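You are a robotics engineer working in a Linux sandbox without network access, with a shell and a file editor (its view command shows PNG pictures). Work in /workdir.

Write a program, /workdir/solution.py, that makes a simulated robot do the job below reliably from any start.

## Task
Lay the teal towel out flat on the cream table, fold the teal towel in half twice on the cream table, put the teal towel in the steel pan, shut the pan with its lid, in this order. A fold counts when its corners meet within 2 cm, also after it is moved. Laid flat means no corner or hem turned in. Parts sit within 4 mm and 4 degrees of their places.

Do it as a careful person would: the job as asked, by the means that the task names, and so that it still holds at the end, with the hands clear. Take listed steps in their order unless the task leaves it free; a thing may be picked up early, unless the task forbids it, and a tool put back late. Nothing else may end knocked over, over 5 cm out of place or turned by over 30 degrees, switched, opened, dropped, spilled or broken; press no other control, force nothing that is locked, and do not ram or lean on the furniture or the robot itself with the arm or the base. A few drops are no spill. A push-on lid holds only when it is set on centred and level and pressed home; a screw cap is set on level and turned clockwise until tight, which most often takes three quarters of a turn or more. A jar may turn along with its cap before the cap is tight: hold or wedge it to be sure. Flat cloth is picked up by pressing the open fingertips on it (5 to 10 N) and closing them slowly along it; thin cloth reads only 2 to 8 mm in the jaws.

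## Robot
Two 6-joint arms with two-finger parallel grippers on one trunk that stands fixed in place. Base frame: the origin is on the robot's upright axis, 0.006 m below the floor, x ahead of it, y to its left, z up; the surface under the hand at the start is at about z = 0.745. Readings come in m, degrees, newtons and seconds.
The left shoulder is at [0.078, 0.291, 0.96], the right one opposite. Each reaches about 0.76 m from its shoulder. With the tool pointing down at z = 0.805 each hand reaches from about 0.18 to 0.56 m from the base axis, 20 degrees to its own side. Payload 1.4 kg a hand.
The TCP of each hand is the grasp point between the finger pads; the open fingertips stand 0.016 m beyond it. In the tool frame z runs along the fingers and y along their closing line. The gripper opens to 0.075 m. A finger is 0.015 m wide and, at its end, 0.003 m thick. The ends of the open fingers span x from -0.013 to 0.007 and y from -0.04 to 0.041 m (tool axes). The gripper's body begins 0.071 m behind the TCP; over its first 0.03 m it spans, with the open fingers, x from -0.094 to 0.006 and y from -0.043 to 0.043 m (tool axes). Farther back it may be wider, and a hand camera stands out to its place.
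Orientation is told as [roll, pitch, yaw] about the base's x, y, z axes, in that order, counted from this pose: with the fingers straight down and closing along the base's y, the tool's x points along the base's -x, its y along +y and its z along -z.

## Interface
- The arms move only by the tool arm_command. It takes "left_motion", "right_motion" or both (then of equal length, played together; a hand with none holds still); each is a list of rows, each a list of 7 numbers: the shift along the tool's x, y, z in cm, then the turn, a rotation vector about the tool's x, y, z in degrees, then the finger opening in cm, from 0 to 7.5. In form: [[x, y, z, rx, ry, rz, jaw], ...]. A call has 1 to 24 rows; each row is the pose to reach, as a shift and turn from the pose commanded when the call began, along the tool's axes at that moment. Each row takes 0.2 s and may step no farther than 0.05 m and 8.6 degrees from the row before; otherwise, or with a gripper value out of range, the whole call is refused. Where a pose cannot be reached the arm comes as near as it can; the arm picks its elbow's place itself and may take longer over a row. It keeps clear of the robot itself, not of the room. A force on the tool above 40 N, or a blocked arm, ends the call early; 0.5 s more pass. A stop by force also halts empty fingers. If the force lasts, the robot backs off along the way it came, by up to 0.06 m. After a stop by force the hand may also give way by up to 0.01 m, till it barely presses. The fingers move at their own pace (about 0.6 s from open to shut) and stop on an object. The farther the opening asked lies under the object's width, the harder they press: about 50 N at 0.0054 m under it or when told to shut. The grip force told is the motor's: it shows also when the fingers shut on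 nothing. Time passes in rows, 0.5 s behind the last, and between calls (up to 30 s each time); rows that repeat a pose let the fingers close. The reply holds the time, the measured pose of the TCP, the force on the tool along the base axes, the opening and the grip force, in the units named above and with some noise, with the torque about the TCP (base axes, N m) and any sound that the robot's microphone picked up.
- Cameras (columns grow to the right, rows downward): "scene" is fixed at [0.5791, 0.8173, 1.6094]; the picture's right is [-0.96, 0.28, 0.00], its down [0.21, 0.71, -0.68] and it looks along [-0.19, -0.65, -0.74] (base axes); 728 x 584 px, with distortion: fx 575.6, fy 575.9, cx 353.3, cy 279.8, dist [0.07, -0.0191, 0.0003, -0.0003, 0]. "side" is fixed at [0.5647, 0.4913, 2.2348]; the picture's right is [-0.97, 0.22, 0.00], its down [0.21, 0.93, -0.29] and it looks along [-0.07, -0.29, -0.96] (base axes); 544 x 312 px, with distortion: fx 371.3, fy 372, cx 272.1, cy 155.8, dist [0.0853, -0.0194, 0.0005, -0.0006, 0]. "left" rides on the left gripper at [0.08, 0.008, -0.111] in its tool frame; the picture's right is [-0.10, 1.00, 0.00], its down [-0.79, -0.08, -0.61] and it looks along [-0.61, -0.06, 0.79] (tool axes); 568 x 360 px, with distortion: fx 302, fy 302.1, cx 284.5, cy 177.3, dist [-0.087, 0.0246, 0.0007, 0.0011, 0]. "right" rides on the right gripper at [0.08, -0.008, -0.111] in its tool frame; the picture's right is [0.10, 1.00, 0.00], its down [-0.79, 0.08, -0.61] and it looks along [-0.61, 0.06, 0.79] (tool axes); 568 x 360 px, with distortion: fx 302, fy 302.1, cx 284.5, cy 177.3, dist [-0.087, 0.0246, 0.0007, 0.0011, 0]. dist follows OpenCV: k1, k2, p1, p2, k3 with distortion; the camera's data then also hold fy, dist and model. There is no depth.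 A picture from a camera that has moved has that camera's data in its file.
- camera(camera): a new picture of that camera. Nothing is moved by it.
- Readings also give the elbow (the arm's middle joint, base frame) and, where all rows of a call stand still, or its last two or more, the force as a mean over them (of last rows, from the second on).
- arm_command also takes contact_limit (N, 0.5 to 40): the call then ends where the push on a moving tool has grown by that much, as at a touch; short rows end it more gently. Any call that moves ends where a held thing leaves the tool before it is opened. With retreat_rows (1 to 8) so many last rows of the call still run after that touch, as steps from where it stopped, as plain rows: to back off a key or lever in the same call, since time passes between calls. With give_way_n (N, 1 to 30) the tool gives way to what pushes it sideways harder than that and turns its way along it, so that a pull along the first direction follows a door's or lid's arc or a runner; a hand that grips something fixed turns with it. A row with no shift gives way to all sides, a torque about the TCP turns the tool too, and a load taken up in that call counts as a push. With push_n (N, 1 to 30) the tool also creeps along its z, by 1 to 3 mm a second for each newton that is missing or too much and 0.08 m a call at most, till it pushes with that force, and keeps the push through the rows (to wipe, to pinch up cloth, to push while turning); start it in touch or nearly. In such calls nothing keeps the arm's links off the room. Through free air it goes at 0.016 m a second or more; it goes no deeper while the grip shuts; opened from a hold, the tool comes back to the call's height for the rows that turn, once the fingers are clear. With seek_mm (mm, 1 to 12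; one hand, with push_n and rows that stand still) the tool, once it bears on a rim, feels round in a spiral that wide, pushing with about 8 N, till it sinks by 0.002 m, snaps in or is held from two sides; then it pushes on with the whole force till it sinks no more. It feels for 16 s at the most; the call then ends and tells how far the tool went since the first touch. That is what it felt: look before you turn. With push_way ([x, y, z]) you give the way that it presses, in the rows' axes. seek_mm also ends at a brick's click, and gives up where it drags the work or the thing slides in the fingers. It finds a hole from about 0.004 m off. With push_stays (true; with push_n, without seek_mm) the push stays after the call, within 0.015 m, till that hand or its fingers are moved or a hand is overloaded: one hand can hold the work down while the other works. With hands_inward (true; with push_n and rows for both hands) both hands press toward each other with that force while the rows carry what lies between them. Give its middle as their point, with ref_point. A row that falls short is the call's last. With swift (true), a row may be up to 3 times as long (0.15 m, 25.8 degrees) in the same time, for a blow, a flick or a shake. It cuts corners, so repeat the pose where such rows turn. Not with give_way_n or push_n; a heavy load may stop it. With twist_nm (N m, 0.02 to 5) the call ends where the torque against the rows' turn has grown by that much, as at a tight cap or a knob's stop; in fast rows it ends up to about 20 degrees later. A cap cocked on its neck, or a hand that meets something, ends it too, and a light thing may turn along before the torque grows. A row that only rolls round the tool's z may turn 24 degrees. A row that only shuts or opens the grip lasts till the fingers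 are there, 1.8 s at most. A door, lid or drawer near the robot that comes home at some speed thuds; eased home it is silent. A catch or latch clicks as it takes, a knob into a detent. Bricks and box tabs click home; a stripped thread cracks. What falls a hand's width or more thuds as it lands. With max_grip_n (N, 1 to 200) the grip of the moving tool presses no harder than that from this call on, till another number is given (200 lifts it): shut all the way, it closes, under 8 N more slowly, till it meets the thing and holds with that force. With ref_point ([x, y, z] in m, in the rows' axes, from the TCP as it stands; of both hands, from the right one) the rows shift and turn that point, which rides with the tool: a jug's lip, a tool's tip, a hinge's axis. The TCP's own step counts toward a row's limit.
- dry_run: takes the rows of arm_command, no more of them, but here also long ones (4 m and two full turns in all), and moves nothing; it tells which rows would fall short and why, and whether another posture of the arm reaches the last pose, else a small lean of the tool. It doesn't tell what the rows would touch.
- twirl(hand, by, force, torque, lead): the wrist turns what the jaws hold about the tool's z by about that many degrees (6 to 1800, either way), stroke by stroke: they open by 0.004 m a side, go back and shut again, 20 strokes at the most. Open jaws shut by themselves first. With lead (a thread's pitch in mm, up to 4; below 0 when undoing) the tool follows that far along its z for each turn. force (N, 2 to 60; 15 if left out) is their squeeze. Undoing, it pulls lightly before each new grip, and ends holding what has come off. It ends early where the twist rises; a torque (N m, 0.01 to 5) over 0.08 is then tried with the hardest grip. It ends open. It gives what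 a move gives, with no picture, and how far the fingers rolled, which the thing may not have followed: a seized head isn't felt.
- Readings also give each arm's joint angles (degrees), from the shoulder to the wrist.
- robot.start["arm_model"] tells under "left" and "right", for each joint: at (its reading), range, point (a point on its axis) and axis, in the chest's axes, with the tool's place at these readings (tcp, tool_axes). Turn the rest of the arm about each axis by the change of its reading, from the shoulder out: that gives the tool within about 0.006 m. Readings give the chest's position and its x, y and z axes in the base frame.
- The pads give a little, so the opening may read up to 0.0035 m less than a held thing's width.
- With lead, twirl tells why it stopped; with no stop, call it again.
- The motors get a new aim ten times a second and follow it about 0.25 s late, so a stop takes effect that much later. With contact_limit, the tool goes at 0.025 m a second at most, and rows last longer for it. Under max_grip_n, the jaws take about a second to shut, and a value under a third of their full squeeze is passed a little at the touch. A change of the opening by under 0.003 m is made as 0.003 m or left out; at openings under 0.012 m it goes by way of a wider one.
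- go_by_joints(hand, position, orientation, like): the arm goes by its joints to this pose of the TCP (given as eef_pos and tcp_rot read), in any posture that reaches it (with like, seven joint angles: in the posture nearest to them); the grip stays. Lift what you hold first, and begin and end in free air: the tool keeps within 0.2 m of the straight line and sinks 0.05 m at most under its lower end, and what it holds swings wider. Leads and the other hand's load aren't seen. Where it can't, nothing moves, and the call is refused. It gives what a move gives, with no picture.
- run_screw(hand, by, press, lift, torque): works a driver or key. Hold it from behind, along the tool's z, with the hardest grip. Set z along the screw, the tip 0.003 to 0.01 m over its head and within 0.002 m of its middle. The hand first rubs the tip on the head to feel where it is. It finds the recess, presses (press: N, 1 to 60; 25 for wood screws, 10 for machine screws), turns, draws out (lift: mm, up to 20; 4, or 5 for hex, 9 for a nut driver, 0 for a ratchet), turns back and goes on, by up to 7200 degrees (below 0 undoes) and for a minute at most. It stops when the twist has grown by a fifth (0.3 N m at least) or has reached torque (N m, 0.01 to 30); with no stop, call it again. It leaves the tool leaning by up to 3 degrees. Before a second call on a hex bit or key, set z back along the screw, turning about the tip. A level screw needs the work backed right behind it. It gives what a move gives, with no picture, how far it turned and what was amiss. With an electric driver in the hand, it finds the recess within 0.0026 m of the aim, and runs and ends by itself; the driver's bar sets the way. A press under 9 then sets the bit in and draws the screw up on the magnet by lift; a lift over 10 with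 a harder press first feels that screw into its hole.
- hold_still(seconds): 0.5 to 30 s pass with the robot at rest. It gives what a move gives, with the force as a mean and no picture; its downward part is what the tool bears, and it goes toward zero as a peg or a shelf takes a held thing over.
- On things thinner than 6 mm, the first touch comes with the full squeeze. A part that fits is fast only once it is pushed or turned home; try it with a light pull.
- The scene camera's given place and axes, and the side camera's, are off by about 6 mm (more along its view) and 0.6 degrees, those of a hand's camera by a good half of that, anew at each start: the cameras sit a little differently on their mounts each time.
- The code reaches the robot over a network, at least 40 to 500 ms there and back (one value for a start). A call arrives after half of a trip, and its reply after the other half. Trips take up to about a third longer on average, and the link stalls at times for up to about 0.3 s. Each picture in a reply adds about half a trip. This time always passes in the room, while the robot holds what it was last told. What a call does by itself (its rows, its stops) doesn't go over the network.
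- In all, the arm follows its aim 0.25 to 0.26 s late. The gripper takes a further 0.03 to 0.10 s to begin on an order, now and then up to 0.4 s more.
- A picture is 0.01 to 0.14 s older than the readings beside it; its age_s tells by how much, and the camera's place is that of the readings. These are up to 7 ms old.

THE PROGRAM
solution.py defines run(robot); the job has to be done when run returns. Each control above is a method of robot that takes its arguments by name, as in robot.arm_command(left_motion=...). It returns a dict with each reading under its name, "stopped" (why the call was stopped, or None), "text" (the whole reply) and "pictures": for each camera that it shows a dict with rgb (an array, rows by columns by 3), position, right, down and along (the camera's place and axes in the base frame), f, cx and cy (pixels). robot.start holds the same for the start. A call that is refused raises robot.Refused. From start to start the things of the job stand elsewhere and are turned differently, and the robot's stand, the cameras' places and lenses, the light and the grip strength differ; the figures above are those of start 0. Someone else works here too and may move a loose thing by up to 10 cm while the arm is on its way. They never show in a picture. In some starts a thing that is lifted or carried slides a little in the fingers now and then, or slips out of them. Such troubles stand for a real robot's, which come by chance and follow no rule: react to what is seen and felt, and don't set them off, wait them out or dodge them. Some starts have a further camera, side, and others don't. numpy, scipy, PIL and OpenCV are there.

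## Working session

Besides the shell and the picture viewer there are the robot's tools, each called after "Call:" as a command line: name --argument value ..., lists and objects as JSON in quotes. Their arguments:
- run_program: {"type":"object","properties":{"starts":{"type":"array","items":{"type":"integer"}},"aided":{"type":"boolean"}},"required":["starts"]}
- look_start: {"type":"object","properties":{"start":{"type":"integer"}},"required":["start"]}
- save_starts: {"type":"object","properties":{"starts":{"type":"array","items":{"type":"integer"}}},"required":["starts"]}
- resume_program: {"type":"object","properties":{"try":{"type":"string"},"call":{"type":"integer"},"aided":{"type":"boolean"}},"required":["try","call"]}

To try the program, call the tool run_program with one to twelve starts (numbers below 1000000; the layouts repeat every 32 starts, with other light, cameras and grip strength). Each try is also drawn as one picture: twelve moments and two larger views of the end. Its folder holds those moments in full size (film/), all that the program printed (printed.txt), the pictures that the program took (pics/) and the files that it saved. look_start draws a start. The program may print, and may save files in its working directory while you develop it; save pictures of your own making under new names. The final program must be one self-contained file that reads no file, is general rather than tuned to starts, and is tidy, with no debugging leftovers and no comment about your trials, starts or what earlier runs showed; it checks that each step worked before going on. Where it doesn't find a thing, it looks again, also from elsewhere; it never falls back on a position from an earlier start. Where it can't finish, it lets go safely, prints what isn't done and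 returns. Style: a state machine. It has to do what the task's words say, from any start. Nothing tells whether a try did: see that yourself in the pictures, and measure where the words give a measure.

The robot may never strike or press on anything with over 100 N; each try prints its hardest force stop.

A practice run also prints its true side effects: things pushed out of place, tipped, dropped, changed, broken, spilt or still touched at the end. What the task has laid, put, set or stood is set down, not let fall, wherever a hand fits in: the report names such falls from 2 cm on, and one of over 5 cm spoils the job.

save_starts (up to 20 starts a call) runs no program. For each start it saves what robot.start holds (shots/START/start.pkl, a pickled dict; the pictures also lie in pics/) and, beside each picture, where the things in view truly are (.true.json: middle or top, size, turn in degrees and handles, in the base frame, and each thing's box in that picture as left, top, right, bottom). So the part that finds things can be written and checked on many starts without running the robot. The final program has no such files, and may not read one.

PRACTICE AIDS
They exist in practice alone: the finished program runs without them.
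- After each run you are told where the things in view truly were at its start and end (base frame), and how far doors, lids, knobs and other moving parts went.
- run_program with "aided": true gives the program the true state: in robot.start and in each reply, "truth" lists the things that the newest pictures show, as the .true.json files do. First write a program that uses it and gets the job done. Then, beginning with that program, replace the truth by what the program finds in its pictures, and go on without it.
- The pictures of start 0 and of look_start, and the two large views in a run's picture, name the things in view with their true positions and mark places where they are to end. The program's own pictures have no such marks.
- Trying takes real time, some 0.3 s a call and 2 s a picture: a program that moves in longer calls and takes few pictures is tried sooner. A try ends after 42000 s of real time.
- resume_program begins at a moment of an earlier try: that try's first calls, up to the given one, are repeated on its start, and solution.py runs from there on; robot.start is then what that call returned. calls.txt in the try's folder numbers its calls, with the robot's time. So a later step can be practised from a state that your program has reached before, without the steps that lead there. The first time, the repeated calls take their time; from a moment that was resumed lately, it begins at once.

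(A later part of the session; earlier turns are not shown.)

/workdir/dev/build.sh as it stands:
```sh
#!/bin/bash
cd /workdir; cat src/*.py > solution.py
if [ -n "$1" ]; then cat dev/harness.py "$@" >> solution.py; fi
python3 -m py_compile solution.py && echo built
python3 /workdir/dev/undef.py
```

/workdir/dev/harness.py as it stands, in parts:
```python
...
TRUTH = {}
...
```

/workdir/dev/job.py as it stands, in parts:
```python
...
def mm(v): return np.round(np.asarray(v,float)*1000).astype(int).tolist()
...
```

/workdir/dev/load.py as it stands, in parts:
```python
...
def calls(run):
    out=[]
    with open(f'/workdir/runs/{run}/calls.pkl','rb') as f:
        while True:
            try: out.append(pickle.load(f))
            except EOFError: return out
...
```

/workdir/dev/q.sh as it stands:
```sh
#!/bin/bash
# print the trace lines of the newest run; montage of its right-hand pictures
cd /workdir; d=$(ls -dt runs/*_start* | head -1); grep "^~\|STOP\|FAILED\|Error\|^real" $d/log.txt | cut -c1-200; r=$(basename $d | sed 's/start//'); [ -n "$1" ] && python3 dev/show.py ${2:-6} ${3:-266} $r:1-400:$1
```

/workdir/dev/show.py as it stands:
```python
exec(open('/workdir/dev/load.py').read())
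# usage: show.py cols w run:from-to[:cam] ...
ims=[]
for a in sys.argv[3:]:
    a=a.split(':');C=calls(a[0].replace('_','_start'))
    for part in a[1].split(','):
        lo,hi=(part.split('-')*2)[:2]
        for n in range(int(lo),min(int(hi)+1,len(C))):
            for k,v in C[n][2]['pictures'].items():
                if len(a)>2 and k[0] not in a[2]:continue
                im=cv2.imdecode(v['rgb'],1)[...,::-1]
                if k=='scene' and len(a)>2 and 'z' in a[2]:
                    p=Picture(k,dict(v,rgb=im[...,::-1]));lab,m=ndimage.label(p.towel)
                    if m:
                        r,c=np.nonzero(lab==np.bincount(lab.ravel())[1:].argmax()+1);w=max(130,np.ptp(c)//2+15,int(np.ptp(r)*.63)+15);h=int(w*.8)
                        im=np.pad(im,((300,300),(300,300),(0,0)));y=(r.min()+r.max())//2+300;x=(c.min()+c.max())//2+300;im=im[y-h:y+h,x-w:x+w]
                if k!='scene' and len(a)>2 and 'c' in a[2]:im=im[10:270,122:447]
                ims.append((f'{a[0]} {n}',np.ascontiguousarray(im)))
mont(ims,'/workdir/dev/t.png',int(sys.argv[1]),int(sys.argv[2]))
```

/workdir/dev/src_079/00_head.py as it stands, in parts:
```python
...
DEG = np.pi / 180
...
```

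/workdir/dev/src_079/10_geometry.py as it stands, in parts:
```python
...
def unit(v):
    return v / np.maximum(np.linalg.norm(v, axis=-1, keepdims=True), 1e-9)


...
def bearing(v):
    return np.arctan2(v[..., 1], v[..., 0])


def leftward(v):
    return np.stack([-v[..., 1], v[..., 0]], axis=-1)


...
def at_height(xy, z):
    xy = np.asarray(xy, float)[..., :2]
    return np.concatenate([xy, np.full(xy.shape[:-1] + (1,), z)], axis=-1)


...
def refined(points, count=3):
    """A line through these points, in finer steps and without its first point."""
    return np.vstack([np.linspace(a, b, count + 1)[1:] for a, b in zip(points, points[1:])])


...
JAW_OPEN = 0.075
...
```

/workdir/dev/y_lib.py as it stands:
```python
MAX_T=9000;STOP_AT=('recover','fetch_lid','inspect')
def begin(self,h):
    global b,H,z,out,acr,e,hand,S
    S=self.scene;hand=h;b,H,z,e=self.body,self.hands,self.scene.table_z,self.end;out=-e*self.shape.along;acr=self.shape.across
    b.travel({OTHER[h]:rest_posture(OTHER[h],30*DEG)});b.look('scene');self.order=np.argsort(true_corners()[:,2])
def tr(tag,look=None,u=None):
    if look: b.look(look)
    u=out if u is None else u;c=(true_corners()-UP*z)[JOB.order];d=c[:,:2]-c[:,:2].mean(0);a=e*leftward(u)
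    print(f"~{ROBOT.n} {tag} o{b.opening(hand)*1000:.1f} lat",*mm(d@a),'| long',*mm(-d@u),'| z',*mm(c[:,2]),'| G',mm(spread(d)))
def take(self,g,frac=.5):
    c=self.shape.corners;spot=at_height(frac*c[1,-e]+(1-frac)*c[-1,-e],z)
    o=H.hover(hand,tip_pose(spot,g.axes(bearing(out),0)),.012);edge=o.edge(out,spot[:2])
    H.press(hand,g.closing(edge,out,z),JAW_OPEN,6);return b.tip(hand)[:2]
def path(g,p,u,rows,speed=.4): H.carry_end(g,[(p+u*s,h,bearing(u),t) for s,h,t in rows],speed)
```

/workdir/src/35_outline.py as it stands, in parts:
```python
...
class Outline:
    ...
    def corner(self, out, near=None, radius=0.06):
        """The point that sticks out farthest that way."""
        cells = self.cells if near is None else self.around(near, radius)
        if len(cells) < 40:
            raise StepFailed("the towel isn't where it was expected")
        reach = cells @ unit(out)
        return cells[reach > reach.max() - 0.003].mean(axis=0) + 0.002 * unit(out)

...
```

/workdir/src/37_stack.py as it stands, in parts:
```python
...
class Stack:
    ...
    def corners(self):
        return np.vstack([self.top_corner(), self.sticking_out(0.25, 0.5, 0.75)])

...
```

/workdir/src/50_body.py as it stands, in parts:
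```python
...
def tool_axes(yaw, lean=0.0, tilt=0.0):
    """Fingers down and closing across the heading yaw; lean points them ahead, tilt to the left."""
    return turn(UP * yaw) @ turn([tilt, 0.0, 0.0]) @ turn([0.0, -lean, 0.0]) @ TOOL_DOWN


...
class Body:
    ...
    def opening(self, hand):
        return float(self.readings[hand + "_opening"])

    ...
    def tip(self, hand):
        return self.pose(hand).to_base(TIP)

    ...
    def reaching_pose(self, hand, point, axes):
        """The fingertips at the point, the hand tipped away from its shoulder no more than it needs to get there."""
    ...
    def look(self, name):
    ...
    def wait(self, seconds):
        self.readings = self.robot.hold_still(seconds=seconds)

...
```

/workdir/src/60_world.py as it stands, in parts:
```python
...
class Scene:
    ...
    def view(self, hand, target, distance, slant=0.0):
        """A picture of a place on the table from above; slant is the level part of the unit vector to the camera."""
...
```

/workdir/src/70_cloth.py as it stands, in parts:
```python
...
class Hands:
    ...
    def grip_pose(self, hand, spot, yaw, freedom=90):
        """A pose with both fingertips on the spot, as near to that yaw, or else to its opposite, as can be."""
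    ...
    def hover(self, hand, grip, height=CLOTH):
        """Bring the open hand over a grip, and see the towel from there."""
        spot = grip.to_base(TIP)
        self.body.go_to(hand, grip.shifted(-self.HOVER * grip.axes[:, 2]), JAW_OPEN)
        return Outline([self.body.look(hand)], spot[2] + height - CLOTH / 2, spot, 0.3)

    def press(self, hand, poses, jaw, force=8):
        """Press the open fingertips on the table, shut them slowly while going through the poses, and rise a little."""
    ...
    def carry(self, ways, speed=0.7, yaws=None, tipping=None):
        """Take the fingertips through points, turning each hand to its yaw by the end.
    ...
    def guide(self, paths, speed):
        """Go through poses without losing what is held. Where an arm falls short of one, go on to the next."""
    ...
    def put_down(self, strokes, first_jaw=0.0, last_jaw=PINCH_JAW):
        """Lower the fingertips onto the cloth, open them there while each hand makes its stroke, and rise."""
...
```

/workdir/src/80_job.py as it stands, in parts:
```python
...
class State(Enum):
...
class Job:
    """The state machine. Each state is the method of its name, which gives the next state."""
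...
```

View /workdir/dev/t.png

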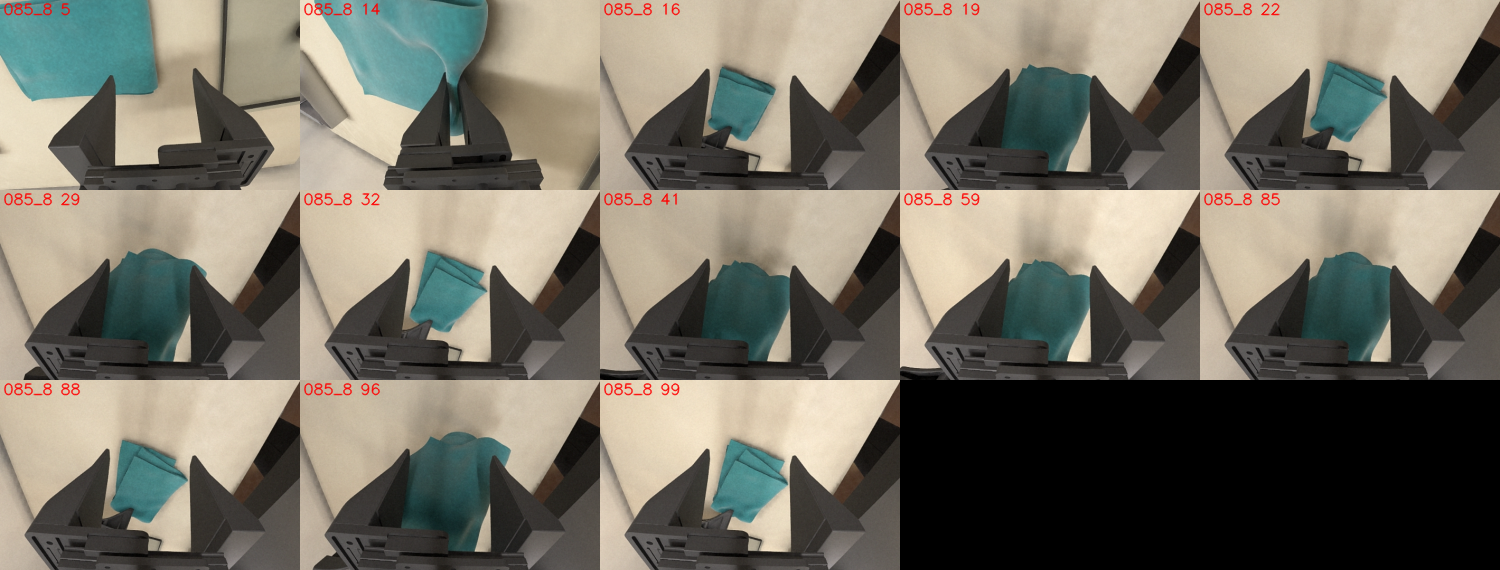

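```bash
cd /workdir
cat > dev/y2.py <<'E'
def _stow(self):
    begin(self,'right');tr('start');o=-out;corner=self.shape.corners[1,e];diag=unit(o+acr);J=JAW_OPEN
    for k,d in enumerate((.033,.033,.036,.036,.03)):
        g=H.grip_pose(hand,corner-d*diag,bearing(diag),0);corner=H.hover(hand,g,.012).corner(diag,corner)
        g=H.grip_pose(hand,corner-d*diag,bearing(diag),0);H.press(hand,[g]*13,J,4);tr('took',hand)
        if b.opening(hand)<.003: break
        p=b.tip(hand)[:2];w=unit(.19*o+.12*acr);P=lambda s,h:at_height(p+w*s,z+h)
        H.carry({hand:[P(-.01,.06),P(-.05,.15),P(-.15,.25),P(-.22,.3)]},.4);b.wait(.5);tr(' hang','scene' if k<2 else None)
        H.carry({hand:[P(-.24,.24),P(-.19,.19),P(-.08,.1),P(-.02,.04),P(0,.012)]},.4);tr(' laid',hand if k<2 else None)
        H.put_down({hand:0*diag},.01,J);tr(' off')
    b.look(hand)
    return State.INSPECT
Job.stow=_stow
E
dev/build.sh dev/snap.py dev/job.py dev/y_lib.py dev/y2.py
```

```text
built
undefined set() set() unused set()
```

Call:
resume_program --try "082_start8" --call 244 --aided true

```text
start 8: the program ran to its end; ended at 429 s after 3 calls; force stops 0; side effects: none; picture: runs/086_start8/film.png
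truly, at the start (base frame, m): teal towel middle [0.359, 0.004, 0.754], its own corners [[0.449, 0.057, 0.735], [0.354, -0.08, 0.734], [0.424, -0.041, 0.757], [0.253, 0.111, 0.734]], 25% lying open; cream table top [0.524, 0.01, 0.731], turned -84.0 degrees; steel pan top [0.532, -0.296, 0.735], turned 1.0 degrees; steel pan middle [0.532, -0.296, 0.761], turned 1.0 degrees; clear pan lid middle [0.536, 0.352, 0.751], turned 111.0 degrees
truly, at the end (base frame, m): teal towel middle [0.402, 0.192, 0.742], its own corners [[0.466, 0.076, 0.744], [0.47, 0.088, 0.739], [0.465, 0.089, 0.734], [0.465, 0.091, 0.756]], 27% lying open; cream table top [0.524, 0.01, 0.731], turned -84.0 degrees; steel pan top [0.532, -0.296, 0.735], turned 1.0 degrees; steel pan middle [0.532, -0.296, 0.761], turned 1.0 degrees; clear pan lid middle [0.401, 0.514, 0.751], turned 96.0 degrees
```

```bash
cd /workdir; dev/q.sh rc 5 300
```

```text
~3 start o74.9 lat -2 3 0 -2 | long -3 -2 10 -5 | z 4 9 14 26 | G 15
   FAILED at 3 grip_pose:1371 < _stow:2556
real 2 cpu 0Traceback (most recent call last):
  File "/workdir/dev/show.py", line 19, in <module>
    mont(ims,'/workdir/dev/t.png',int(sys.argv[1]),int(sys.argv[2]))
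    ~~~~^^^^^^^^^^^^^^^^^^^^^^^^^^^^^^^^^^^^^^^^^^^^^^^^^^^^^^^^^^^^
  File "/workdir/dev/mont.py", line 10, in mont
    H=max(i.shape[0] for i,_ in ims);W=max(i.shape[1] for i,_ in ims);T=[]
ValueError: max() iterable argument is empty
```

View /workdir/dev/t.png

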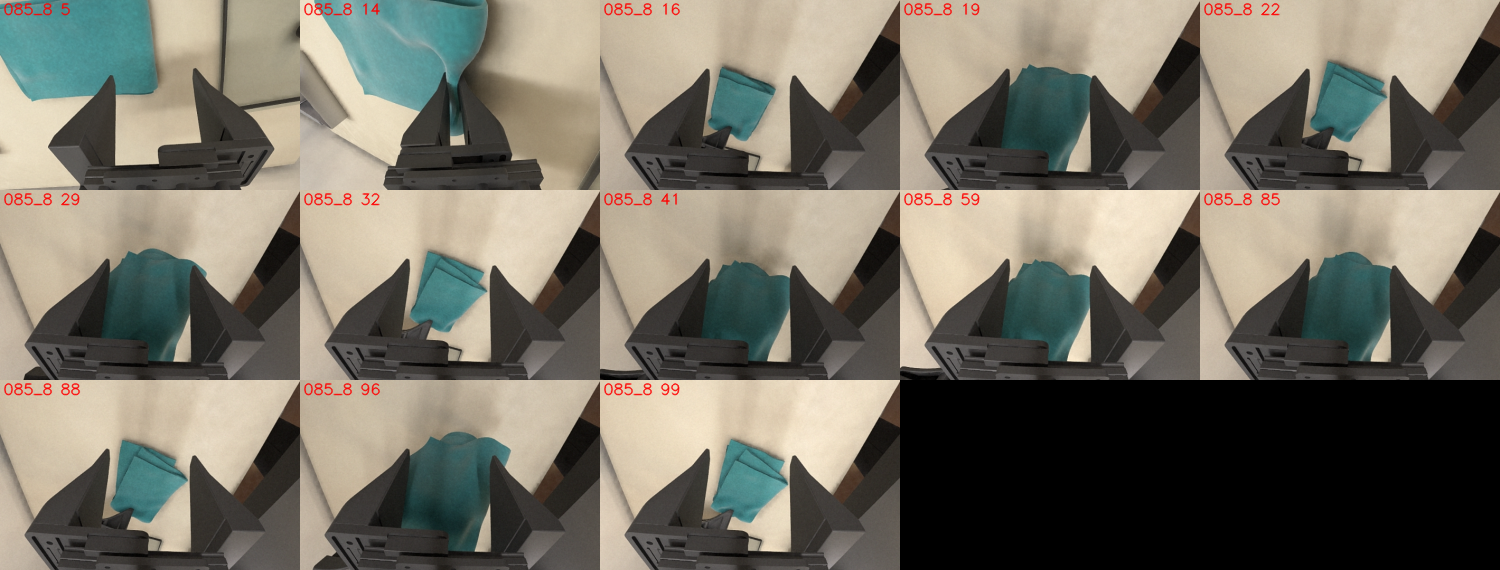

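```bash
cd /workdir; sed -i "s/begin(self,'right')/begin(self,'left')/" dev/y2.py; dev/build.sh dev/snap.py dev/job.py dev/y_lib.py dev/y2.py
```

```text
built
undefined set() set() unused set()
```

Call:
resume_program --try "082_start8" --call 244 --aided true

```text
start 8: the program ran to its end; ended at 632 s after 102 calls; force stops 0; side effects: none; picture: runs/087_start8/film.png
truly, at the start (base frame, m): teal towel middle [0.359, 0.004, 0.754], its own corners [[0.449, 0.057, 0.735], [0.354, -0.08, 0.734], [0.424, -0.041, 0.757], [0.253, 0.111, 0.734]], 25% lying open; cream table top [0.524, 0.01, 0.731], turned -84.0 degrees; steel pan top [0.532, -0.296, 0.735], turned 1.0 degrees; steel pan middle [0.532, -0.296, 0.761], turned 1.0 degrees; clear pan lid middle [0.536, 0.352, 0.751], turned 111.0 degrees
truly, at the end (base frame, m): teal towel middle [0.41, 0.21, 0.751], its own corners [[0.503, 0.108, 0.748], [0.492, 0.131, 0.743], [0.488, 0.141, 0.737], [0.499, 0.109, 0.759]], 22% lying open; cream table top [0.524, 0.01, 0.731], turned -84.0 degrees; steel pan top [0.532, -0.296, 0.735], turned 1.0 degrees; steel pan middle [0.532, -0.296, 0.761], turned 1.0 degrees; clear pan lid middle [0.401, 0.514, 0.751], turned 96.0 degrees
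```

```bash
cd /workdir; dev/q.sh lc 5 300
```

```text
~3 start o74.9 lat -2 3 0 -2 | long -3 -2 10 -5 | z 4 9 14 26 | G 15
~16 took o10.8 lat -2 -1 5 -2 | long 1 0 6 -8 | z 14 26 40 44 | G 16
~19  hang o10.8 lat 0 -1 5 -4 | long 1 0 6 -8 | z 298 310 325 328 | G 16
~22  laid o10.8 lat -2 -1 6 -3 | long 1 0 7 -8 | z 14 27 41 45 | G 17
~24  off o74.9 lat -14 3 7 4 | long 2 -8 9 -4 | z 5 9 22 30 | G 22
~37 took o8.4 lat -7 -3 8 2 | long -4 -3 10 -3 | z 30 35 54 55 | G 20
~40  hang o8.2 lat -5 -2 6 1 | long -4 -3 9 -2 | z 307 312 332 334 | G 18
~43  laid o8.2 lat -7 -3 8 2 | long -4 -3 10 -3 | z 23 28 47 49 | G 20
~45  off o74.9 lat -14 -1 10 5 | long 0 -7 8 -1 | z 4 11 24 29 | G 26
~58 took o10.8 lat -10 -5 9 6 | long -7 -5 9 3 | z 25 33 46 53 | G 25
~60  hang o10.6 lat -8 -5 9 4 | long -7 -5 9 3 | z 304 312 328 334 | G 23
~62  laid o10.8 lat -10 -5 10 5 | long -7 -5 9 3 | z 20 27 41 48 | G 25
~64  off o74.4 lat -12 -3 8 6 | long -8 -8 10 6 | z 4 11 18 30 | G 27
~77 took o11.3 lat -8 -6 11 3 | long -10 -6 11 5 | z 18 22 42 55 | G 28
~79  hang o11.0 lat -6 -4 10 0 | long -10 -6 11 5 | z 298 303 324 336 | G 26
~81  laid o11.0 lat -8 -5 11 2 | long -9 -6 10 5 | z 12 16 36 49 | G 27
~83  off o74.9 lat -7 -4 6 6 | long -16 -9 13 12 | z 4 8 10 21 | G 32
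~95 took o9.4 lat -11 -6 13 4 | long -12 -8 11 9 | z 17 21 44 54 | G 33
~97  hang o9.1 lat -8 -5 12 2 | long -12 -9 11 10 | z 297 301 326 335 | G 31
~99  laid o9.1 lat -10 -7 13 5 | long -12 -9 11 10 | z 13 17 40 50 | G 33
~101  off o74.9 lat -8 -4 8 4 | long -18 -9 14 13 | z 7 13 18 29 | G 36
real 533 cpu 1
```

View /workdir/dev/t.png

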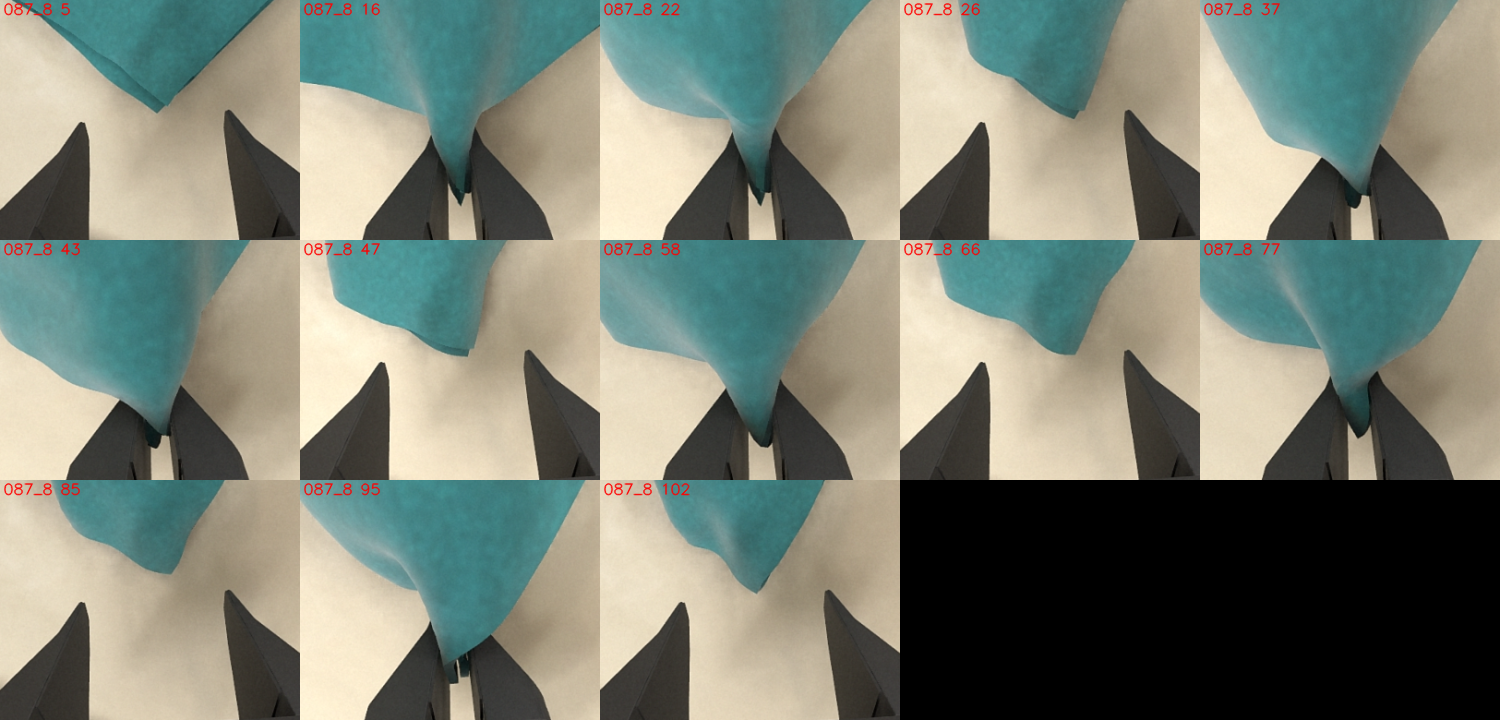

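```bash
cd /workdir
cat >> dev/y_lib.py <<'E'
def corner_frame(self):
    global o,corner,diag,w,J
    o=-out;corner=self.shape.corners[1,e];diag=unit(o+acr);J=JAW_OPEN;w=unit(.19*o+.12*acr)
def squeeze(d=.033,force=4,look=None):
    global corner,p
    g=H.grip_pose(hand,corner-d*diag,bearing(diag),0);corner=H.hover(hand,g,.012).corner(diag,corner)
    g=H.grip_pose(hand,corner-d*diag,bearing(diag),0);H.press(hand,[g]*13,J,force);tr('took',look);p=b.tip(hand)[:2]
def fly(rows,speed=.4,way=None):
    way=w if way is None else way
    H.guide({hand:[b.reaching_pose(hand,at_height(p+way*s,z+h),tool_axes(bearing(diag),l*DEG)) for s,h,l in refined(np.array(rows,float))]},speed)
E
cat > dev/y3.py <<'E'
def _stow(self):
    begin(self,'left');corner_frame(self);tr('start');S.view('right',corner-.08*w-.05*acr,.42,.55*o-.15*acr)
    for k in range(2):
        squeeze(look='right');H.put_down({hand:0*diag},.01,J);tr(' off','right')
    for L in (60,60):
        squeeze();fly([(0,.012,0),(-.01,.06,15),(-.05,.15,40),(-.15,.25,L),(-.22,.3,L)]);b.wait(.5);tr(' hang','right')
        fly([(-.22,.3,L),(-.3,.25,L),(-.24,.2,L*.8)]);tr(' land','right');fly([(-.24,.2,L*.8),(-.12,.1,L*.5)]);tr(' half','right');fly([(-.12,.1,L*.5),(-.04,.04,10),(0,.012,0)]);tr(' laid','right')
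        H.put_down({hand:0*diag},.01,J);tr(' off','right')
    return State.INSPECT
Job.stow=_stow
E
dev/build.sh dev/snap.py dev/job.py dev/y_lib.py dev/y3.py
```

```text
built
undefined set() set() unused set()
```

Call:
resume_program --try "082_start8" --call 244 --aided true

```text
start 8: the program ran to its end; ended at 571 s after 86 calls; force stops 0; side effects: none; picture: runs/088_start8/film.png
truly, at the start (base frame, m): teal towel middle [0.359, 0.004, 0.754], its own corners [[0.449, 0.057, 0.735], [0.354, -0.08, 0.734], [0.424, -0.041, 0.757], [0.253, 0.111, 0.734]], 25% lying open; cream table top [0.524, 0.01, 0.731], turned -84.0 degrees; steel pan top [0.532, -0.296, 0.735], turned 1.0 degrees; steel pan middle [0.532, -0.296, 0.761], turned 1.0 degrees; clear pan lid middle [0.536, 0.352, 0.751], turned 111.0 degrees
truly, at the end (base frame, m): teal towel middle [0.389, 0.16, 0.75], its own corners [[0.466, 0.049, 0.759], [0.454, 0.059, 0.748], [0.451, 0.063, 0.743], [0.47, 0.065, 0.756]], 24% lying open; cream table top [0.524, 0.01, 0.731], turned -84.0 degrees; steel pan top [0.532, -0.296, 0.735], turned 1.0 degrees; steel pan middle [0.532, -0.296, 0.761], turned 1.0 degrees; clear pan lid middle [0.401, 0.514, 0.751], turned 96.0 degrees
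```

```bash
cd /workdir; dev/q.sh r 5 320
```

```text
~3 start o74.9 lat -2 3 0 -2 | long -3 -2 10 -5 | z 4 9 14 26 | G 15
~20 took o11.5 lat -4 0 9 -4 | long 2 2 4 -8 | z 12 15 32 37 | G 17
~23  off o74.6 lat -3 3 0 1 | long -3 -3 10 -3 | z 4 9 16 23 | G 13
~36 took o10.8 lat -7 -3 8 2 | long -3 -1 8 -4 | z 30 36 51 52 | G 19
~39  off o74.9 lat -2 1 -2 2 | long -5 -4 11 -3 | z 4 9 17 23 | G 16
~51 took o11.8 lat -6 -4 8 2 | long -2 -2 7 -3 | z 26 32 48 44 | G 16
~54  hang o11.5 lat 3 2 -3 -2 | long 7 3 -3 -6 | z 308 313 335 323 | G 14
~56  land o11.5 lat 1 1 -1 -1 | long 5 2 -1 -6 | z 213 219 241 230 | G 11
~58  half o11.5 lat -1 -1 3 0 | long 2 1 2 -5 | z 112 118 140 130 | G 7
~60  laid o11.5 lat -6 -4 8 2 | long -2 -2 7 -3 | z 22 28 44 40 | G 16
~63  off o74.9 lat -6 -3 3 6 | long -3 -2 11 -6 | z 10 15 29 28 | G 17
~74 took o9.1 lat -7 -4 10 1 | long -3 -2 8 -3 | z 29 35 47 44 | G 20
~77  hang o9.1 lat 1 -1 1 -2 | long 5 2 -1 -6 | z 299 306 326 313 | G 11
~79  land o9.1 lat 0 -1 2 -1 | long 3 1 1 -6 | z 208 215 235 224 | G 9
~81  half o9.1 lat -3 -2 6 0 | long 0 0 5 -5 | z 109 117 135 126 | G 12
~83  laid o9.1 lat -7 -4 10 1 | long -4 -2 8 -2 | z 25 32 43 41 | G 21
~86  off o74.9 lat -9 -6 6 9 | long -4 0 10 -6 | z 13 18 29 26 | G 21
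real 263 cpu 1
```

View /workdir/dev/t.png

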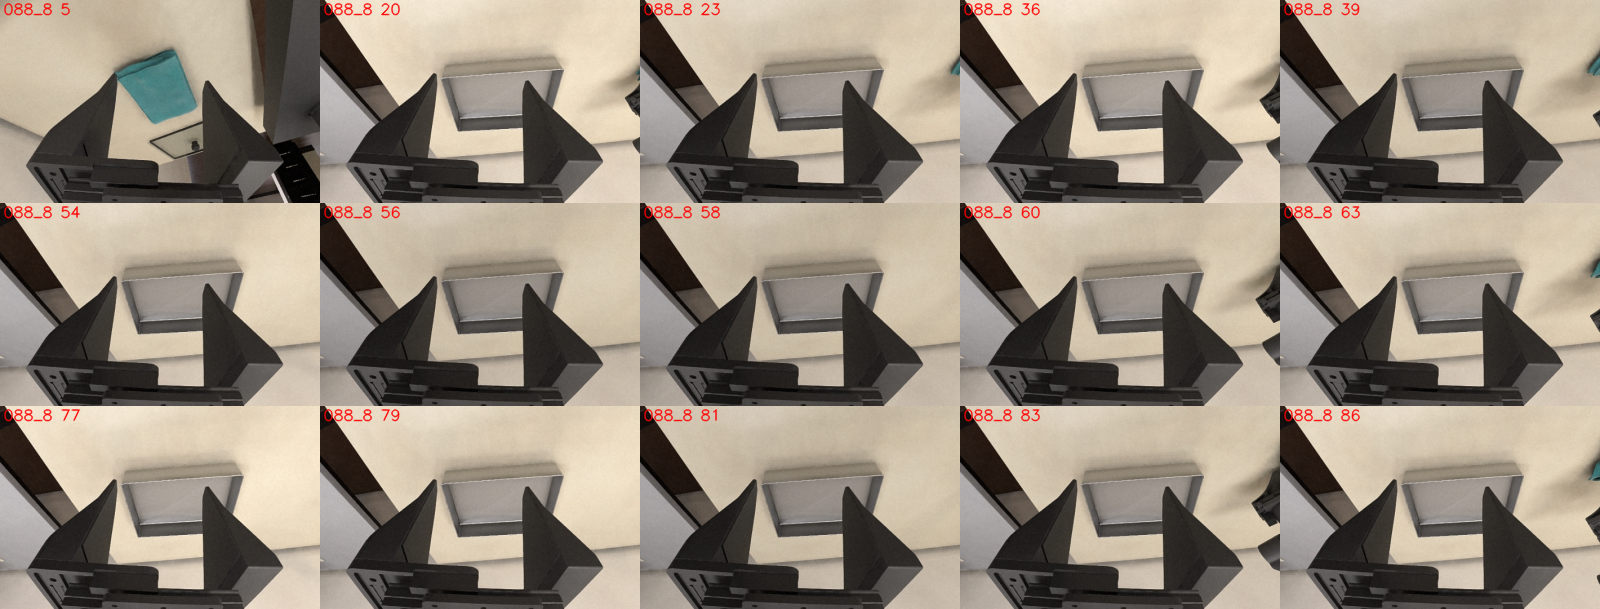

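```bash
cd /workdir; ls runs/088_start8/film | head -20; cat dev/show.py; python3 -c "
from PIL import Image
import glob
for f in sorted(glob.glob('runs/088_start8/film/*'))[:2]: print(Image.open(f).size)"
```

```text
00_426s.png
01_432s.png
02_432s.png
03_464s.png
04_464s.png
05_495s.png
06_495s.png
07_523s.png
08_523s.png
09_551s.png
10_551s.png
11_571s.png
exec(open('/workdir/dev/load.py').read())
# usage: show.py cols w run:from-to[:cam] ...
ims=[]
for a in sys.argv[3:]:
    a=a.split(':');C=calls(a[0].replace('_','_start'))
    for part in a[1].split(','):
        lo,hi=(part.split('-')*2)[:2]
        for n in range(int(lo),min(int(hi)+1,len(C))):
            for k,v in C[n][2]['pictures'].items():
                if len(a)>2 and k[0] not in a[2]:continue
                im=cv2.imdecode(v['rgb'],1)[...,::-1]
                if k=='scene' and len(a)>2 and 'z' in a[2]:
                    p=Picture(k,dict(v,rgb=im[...,::-1]));lab,m=ndimage.label(p.towel)
                    if m:
                        r,c=np.nonzero(lab==np.bincount(lab.ravel())[1:].argmax()+1);w=max(130,np.ptp(c)//2+15,int(np.ptp(r)*.63)+15);h=int(w*.8)
                        im=np.pad(im,((300,300),(300,300),(0,0)));y=(r.min()+r.max())//2+300;x=(c.min()+c.max())//2+300;im=im[y-h:y+h,x-w:x+w]
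                if k!='scene' and len(a)>2 and 'c' in a[2]:im=im[10:270,122:447]
                ims.append((f'{a[0]} {n}',np.ascontiguousarray(im)))
mont(ims,'/workdir/dev/t.png',int(sys.argv[1]),int(sys.argv[2]))
(640, 400)
(640, 400)
```

View /workdir/runs/088_start8/film.png

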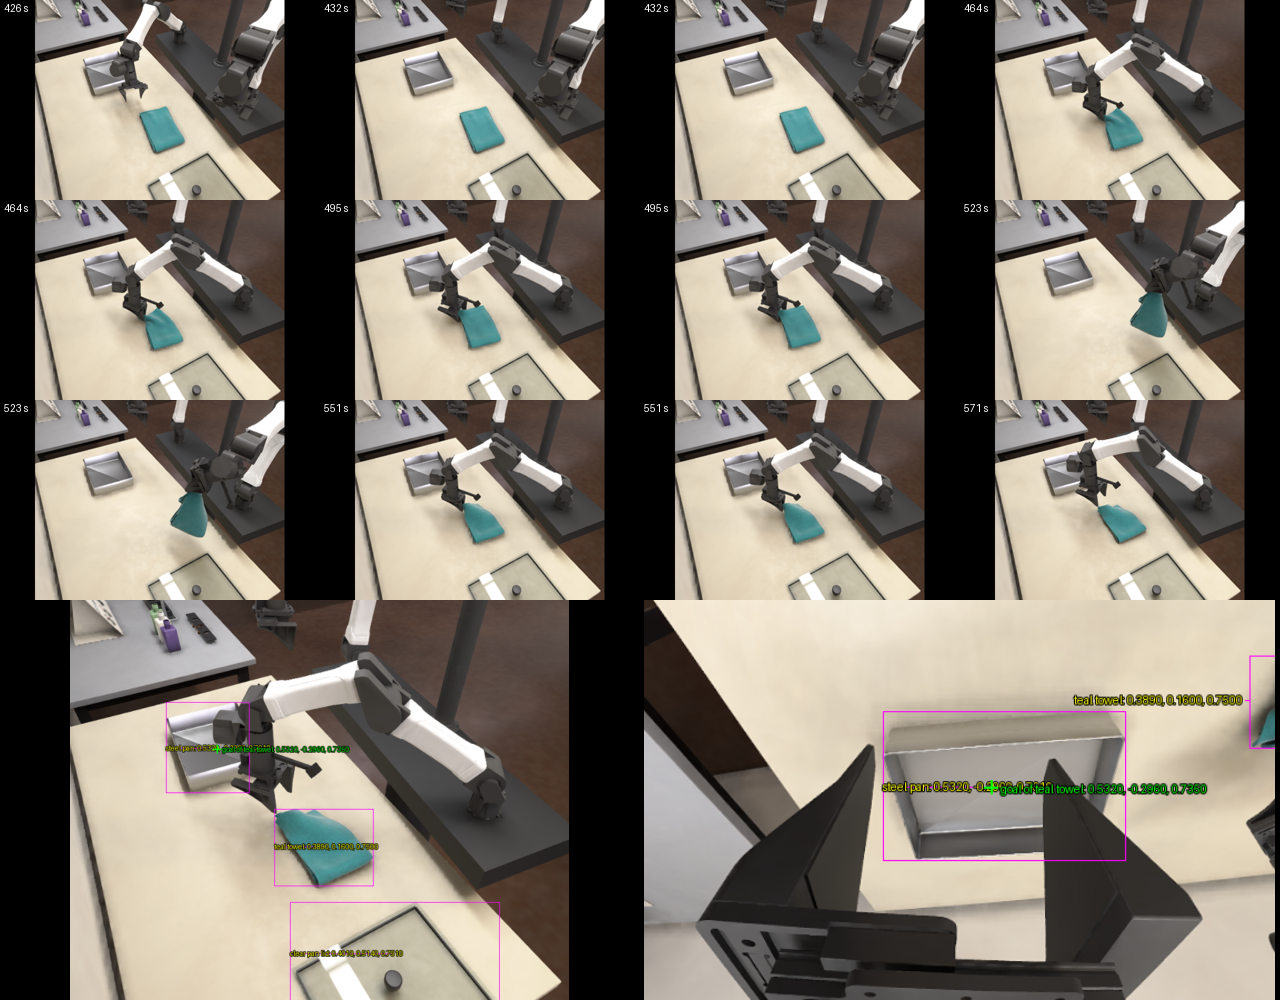

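```bash
cd /workdir; cat >> dev/y_lib.py <<'E'
def fly2(rows,speed=.4,at=None,u=None):
    u=o if u is None else u;a=-e*leftward(u);at=p if at is None else at
    H.guide({hand:[b.reaching_pose(hand,at_height(at+u*s+a*t,z+h),tool_axes(bearing(u+a)-e*y*DEG,l*DEG,e*r*DEG)) for s,t,h,l,r,y in refined(np.array(rows,float))]},speed)
def flat(): T=TRUTH['towel'];return f"open {T['lies_open']} h{mm(T['size'][2])}"
E
cat > dev/y3.py <<'E'
def _stow(self):
    begin(self,'left');corner_frame(self);print('~',{k:v for k,v in TRUTH['towel'].items() if 'corner' not in k})
    squeeze(look='scene');print('~',flat())
    V={'lat':[(-.21,-.11,.25,20,0,0),(-.15,-.11,.19,20,0,0),(-.07,-.1,.11,10,0,0),(-.025,-.08,.06,0,0,0),(0,-.03,.03,0,0,0),(0,.02,.012,0,0,0)],
       'roll':[(-.21,-.11,.25,20,30,0),(-.16,-.09,.19,20,30,0),(-.07,-.045,.11,10,35,0),(-.02,-.01,.05,0,35,0),(0,.0,.025,0,25,0),(0,.0,.012,0,0,0)],
       'latroll':[(-.21,-.11,.25,20,30,0),(-.15,-.11,.19,20,30,0),(-.07,-.1,.11,10,35,0),(-.025,-.08,.06,0,35,0),(0,-.03,.03,0,25,0),(0,.02,.012,0,0,0)],
       'latyaw':[(-.21,-.11,.25,20,0,-40),(-.15,-.11,.19,20,0,-40),(-.07,-.1,.11,10,0,-40),(-.025,-.08,.06,0,0,-30),(0,-.03,.03,0,0,-10),(0,.02,.012,0,0,0)],
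       'latneg':[(-.21,-.11,.25,-25,0,0),(-.15,-.11,.19,-25,0,0),(-.07,-.1,.11,-25,0,0),(-.025,-.08,.06,-15,0,0),(0,-.03,.03,0,0,0),(0,.02,.012,0,0,0)]}
    for k,rows in V.items():
        fly2([(0,0,.012,0,0,0),(-.01,0,.06,5,0,0),(-.04,-.03,.15,10,0,0),(-.13,-.08,.25,20,0,0),(-.21,-.11,.3)+rows[0][3:]]);b.wait(.5);b.look('scene')
        fly2([(-.21,-.11,.3)+rows[0][3:]]+rows[:3]);b.look('scene');fly2(rows[2:]);tr(k,'scene');print('~    ',flat())
    H.put_down({hand:0*diag},.01,J);tr(' off');print('~    ',flat())
    return State.INSPECT
Job.stow=_stow
E
dev/build.sh dev/snap.py dev/job.py dev/y_lib.py dev/y3.py; python3 -c "
exec(open('dev/load.py').read())
print([t for t in calls('088_start8')[3][2]['truth'] if 'towel' in t['name']])"
```

```text
built
undefined set() set() unused {'fly'}
[{'name': 'teal towel', 'centre': [0.402, 0.192, 0.742], 'corners': [[0.323, 0.086, 0.746], [0.466, 0.076, 0.744], [0.478, 0.298, 0.748], [0.33, 0.3, 0.735]], 'top_z': 0.757, 'own_corners': [[0.466, 0.076, 0.744], [0.47, 0.088, 0.739], [0.465, 0.089, 0.734], [0.465, 0.091, 0.756]], 'lies_open': 0.27}]
```

Call:
resume_program --try "082_start8" --call 244 --aided true

```text
start 8: the program ran to its end; ended at 453 s after 16 calls; force stops 0; side effects: face towel is still touched; picture: runs/089_start8/film.png
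truly, at the start (base frame, m): teal towel middle [0.359, 0.004, 0.754], its own corners [[0.449, 0.057, 0.735], [0.354, -0.08, 0.734], [0.424, -0.041, 0.757], [0.253, 0.111, 0.734]], 25% lying open; cream table top [0.524, 0.01, 0.731], turned -84.0 degrees; steel pan top [0.532, -0.296, 0.735], turned 1.0 degrees; steel pan middle [0.532, -0.296, 0.761], turned 1.0 degrees; clear pan lid middle [0.536, 0.352, 0.751], turned 111.0 degrees
truly, at the end (base frame, m): teal towel middle [0.406, 0.187, 0.745], its own corners [[0.473, 0.079, 0.774], [0.47, 0.086, 0.754], [0.468, 0.086, 0.747], [0.466, 0.095, 0.774]], 23% lying open; cream table top [0.524, 0.01, 0.731], turned -84.0 degrees; steel pan top [0.532, -0.296, 0.735], turned 1.0 degrees; steel pan middle [0.532, -0.296, 0.761], turned 1.0 degrees; clear pan lid middle [0.401, 0.514, 0.751], turned 96.0 degrees
ze(look='scene');print('~',flat())
                                    ~~~~^^
  File "solution.py", line 2566, in flat
    def flat(): T=TRUTH['towel'];return f"open {T['lies_open']} h{mm(T['size'][2])}"
                                                                     ~^^^^^^^^
KeyError: 'size'
```

```bash
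cd /workdir; dev/q.sh sz 6 250
```

```text
~ {'name': 'teal towel', 'centre': [0.402, 0.192, 0.742], 'top_z': 0.757, 'lies_open': 0.27}
~16 took o12.0 lat -1 1 4 -4 | long 1 0 7 -8 | z 17 24 44 44 | G 17
KeyError: 'size'
real 43 cpu 0
```

```bash
cd /workdir; sed -i "s/h{mm(T\['size'\]\[2\])}/h{mm(T['top_z']-z)} sides {mm(length(np.diff(np.array(T['corners']+T['corners'][:1])[:,:2],axis=0)))}/" dev/y_lib.py; dev/build.sh dev/snap.py dev/job.py dev/y_lib.py dev/y3.py
```

```text
built
undefined set() set() unused {'fly'}
```

Call:
resume_program --try "082_start8" --call 244 --aided true

```text
start 8: the program ran to its end; ended at 549 s after 57 calls; force stops 0; side effects: none; picture: runs/090_start8/film.png
truly, at the start (base frame, m): teal towel middle [0.359, 0.004, 0.754], its own corners [[0.449, 0.057, 0.735], [0.354, -0.08, 0.734], [0.424, -0.041, 0.757], [0.253, 0.111, 0.734]], 25% lying open; cream table top [0.524, 0.01, 0.731], turned -84.0 degrees; steel pan top [0.532, -0.296, 0.735], turned 1.0 degrees; steel pan middle [0.532, -0.296, 0.761], turned 1.0 degrees; clear pan lid middle [0.536, 0.352, 0.751], turned 111.0 degrees
truly, at the end (base frame, m): teal towel middle [0.385, 0.179, 0.746], its own corners [[0.495, 0.073, 0.744], [0.477, 0.09, 0.734], [0.405, 0.314, 0.742], [0.496, 0.093, 0.747]], 28% lying open; cream table top [0.524, 0.01, 0.731], turned -84.0 degrees; steel pan top [0.532, -0.296, 0.735], turned 1.0 degrees; steel pan middle [0.532, -0.296, 0.761], turned 1.0 degrees; clear pan lid middle [0.401, 0.514, 0.751], turned 96.0 degrees
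```

```bash
cd /workdir; dev/q.sh sz 6 250
```

```text
~ {'name': 'teal towel', 'centre': [0.402, 0.192, 0.742], 'top_z': 0.757, 'lies_open': 0.27}
~16 took o11.5 lat -2 3 2 -3 | long 1 -2 9 -7 | z 16 23 43 43 | G 16
~ open 0.23 h54 sides [118, 209, 141, 217]
~23 lat o11.3 lat -1 2 2 -3 | long 1 -2 8 -7 | z 14 22 42 41 | G 16
~     open 0.23 h52 sides [215, 109, 212, 144]
~31 roll o8.4 lat 27 -7 -7 -14 | long -117 36 47 34 | z 10 16 37 38 | G 168
~     open 0.23 h50 sides [113, 168, 213, 178]
~39 latroll o7.9 lat -54 21 20 13 | long -161 50 62 49 | z 9 18 41 42 | G 236
~     open 0.23 h52 sides [213, 85, 236, 163]
~47 latyaw o7.7 lat -41 17 16 8 | long -98 29 42 27 | z 4 16 41 42 | G 152
~     open 0.19 h61 sides [200, 117, 196, 120]
~55 latneg o7.7 lat -69 27 26 17 | long -165 50 64 50 | z 12 14 40 42 | G 248
~     open 0.25 h51 sides [220, 94, 248, 161]
~57  off o74.4 lat -71 11 31 30 | long -168 52 68 48 | z 12 4 14 18 | G 258
~     open 0.28 h43 sides [219, 123, 258, 161]
real 323 cpu 1
```

View /workdir/dev/t.png

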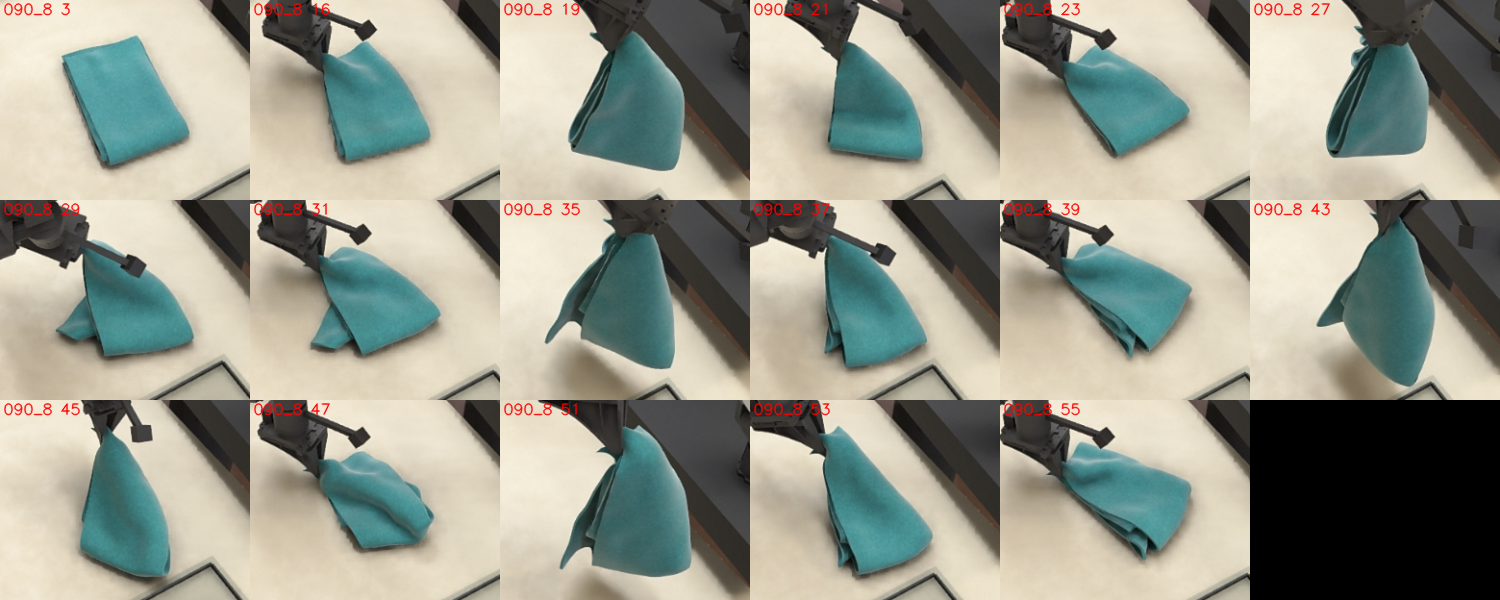

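```bash
cd /workdir
cat > dev/tally.py <<'E'
import sys,glob,re,collections
V=collections.Counter();N=collections.defaultdict(collections.Counter)
for r in sys.argv[1:]:
  for d in glob.glob(f'/workdir/runs/{r}_start*'):
    cur=None;why=None
    for l in open(d+'/log.txt'):
        m=re.match(r'\d+ t\d+ (\w+)',l);f=re.match(r'[A-Z_]+: (.*)',l)
        if f: why=f[1][-28:]
        if m and m[1] not in('INSPECT',) and not(m[1]=='RECOVER' and not why):
            if cur and cur!='RECOVER': N[cur][why or m[1]]+=1
            cur=m[1];why=None
for k,v in N.items(): print(k,sum(v.values()),'|',', '.join(f'{n} {w}' for w,n in v.most_common()))
E
python3 dev/tally.py 078 079 082; cat dev/t67.py | head -30
```

```text
FOLD_ONCE 51 | 49 FOLD_AGAIN, 2 GRAB
FOLD_AGAIN 70 | 29 CHECK_FOLD, 24 idn't get hold of all layers, 8 uch or too little of the end, 7 of the first fold don't meet, 2 GRAB
CHECK_FOLD 35 | 24 STOW, 7 GRAB, 4  isn't where it was expected
STOW 23 | 17 CHECK_PAN, 3 idn't get hold of all layers, 2 lded towel lies out of reach, 1 an arm was held up
CHECK_PAN 17 | 9 GRAB, 8 FETCH_LID
FETCH_LID 25 | 16 SHUT_PAN, 8 FETCH_LID, 1 the lid has been moved
SHUT_PAN 16 | 8 ingers missed the lid's knob, 7 CHECK_LID, 1 the lid has been moved
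CALIBRATE 24 | 24 CLEAR_SITE
CLEAR_SITE 145 | 116 GRAB, 24 CLEAR_SITE, 3 g slipped out of the fingers, 2 ingers missed the lid's knob
GRAB 140 | 92 TAKE_TAIL, 48 the towel is out of reach
TAKE_TAIL 211 | 113 STRETCH, 84 TAKE_TAIL, 9 of the towel is out of reach, 4 an arm was held up, 1 g slipped out of the fingers
STRETCH 113 | 71 TAKE_FLAP, 39 HAND_OVER, 2 CLEAR_SITE, 1 g slipped out of the fingers
TAKE_FLAP 70 | 68 LAY_OUT, 1 of the towel is out of reach, 1 an arm was held up
LAY_OUT 93 | 43 SMOOTH, 33 FOLD_ONCE, 9 TAKE_HEM, 3 an arm was held up, 2 hands don't hold a long side, 2 g slipped out of the fingers, 1 GRAB
HAND_OVER 39 | 38 TAKE_TAIL, 1 g slipped out of the fingers
SMOOTH 42 | 21 TAKE_HEM, 19 FOLD_ONCE, 2 GRAB
TAKE_HEM 27 | 27 LAY_OUT
FREE_LID 20 | 9 FETCH_LID, 6 a place is out of reach, 3 n arm was held up on its way, 1 an arm was held up, 1 ingers missed the lid's knob
exec(open('/workdir/dev/load.py').read())
for k in sys.argv[1:]:
 for run in runs(k):
    R=None
    for n in logs(run,'took 2'):
        job,R=job_at(run,n,R);b=job.body;z=job.scene.table_z
        T=lambda i:next((np.array(x['own_corners']) for x in R.c[i][2].get('truth') or [] if 'towel' in x['name']),None)
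        hand='left' if R.c[n][2]['left_opening']<.03 else 'right'
        P=[i for i in range(n-8,n) if 'push_n' in R.c[i][1]];o=[]
        for i in P[:2]+[n]:
            b.readings=R.c[i][2];p=b.pose(hand);jaw=b.opening(hand);f=[p.to_base(TIP+[0,s*jaw/2,0]) for s in (1,-1)];f.sort(key=lambda q:q[2])
            if i==P[0]: C=T(i);k2=np.argsort(length(C-f[0]))[:2];k2=k2[np.argsort(C[k2,2])];out=unit((f[0]-f[1])[:2]);o.append(f"gap{1000*(f[0]-C[k2])[:,:2]@out//1} cz{(1000*(C[k2,2]-z))//1}")
            o.append(f"z{1000*(f[0][2]-z):3.0f}")
        d=-1000*(T(n)[k2]-b.tip(hand))@p.axes
        print(f"{run[9:]:2} {n:4} o{jaw*1000:4.1f}",*o,*d.round().astype(int))
```

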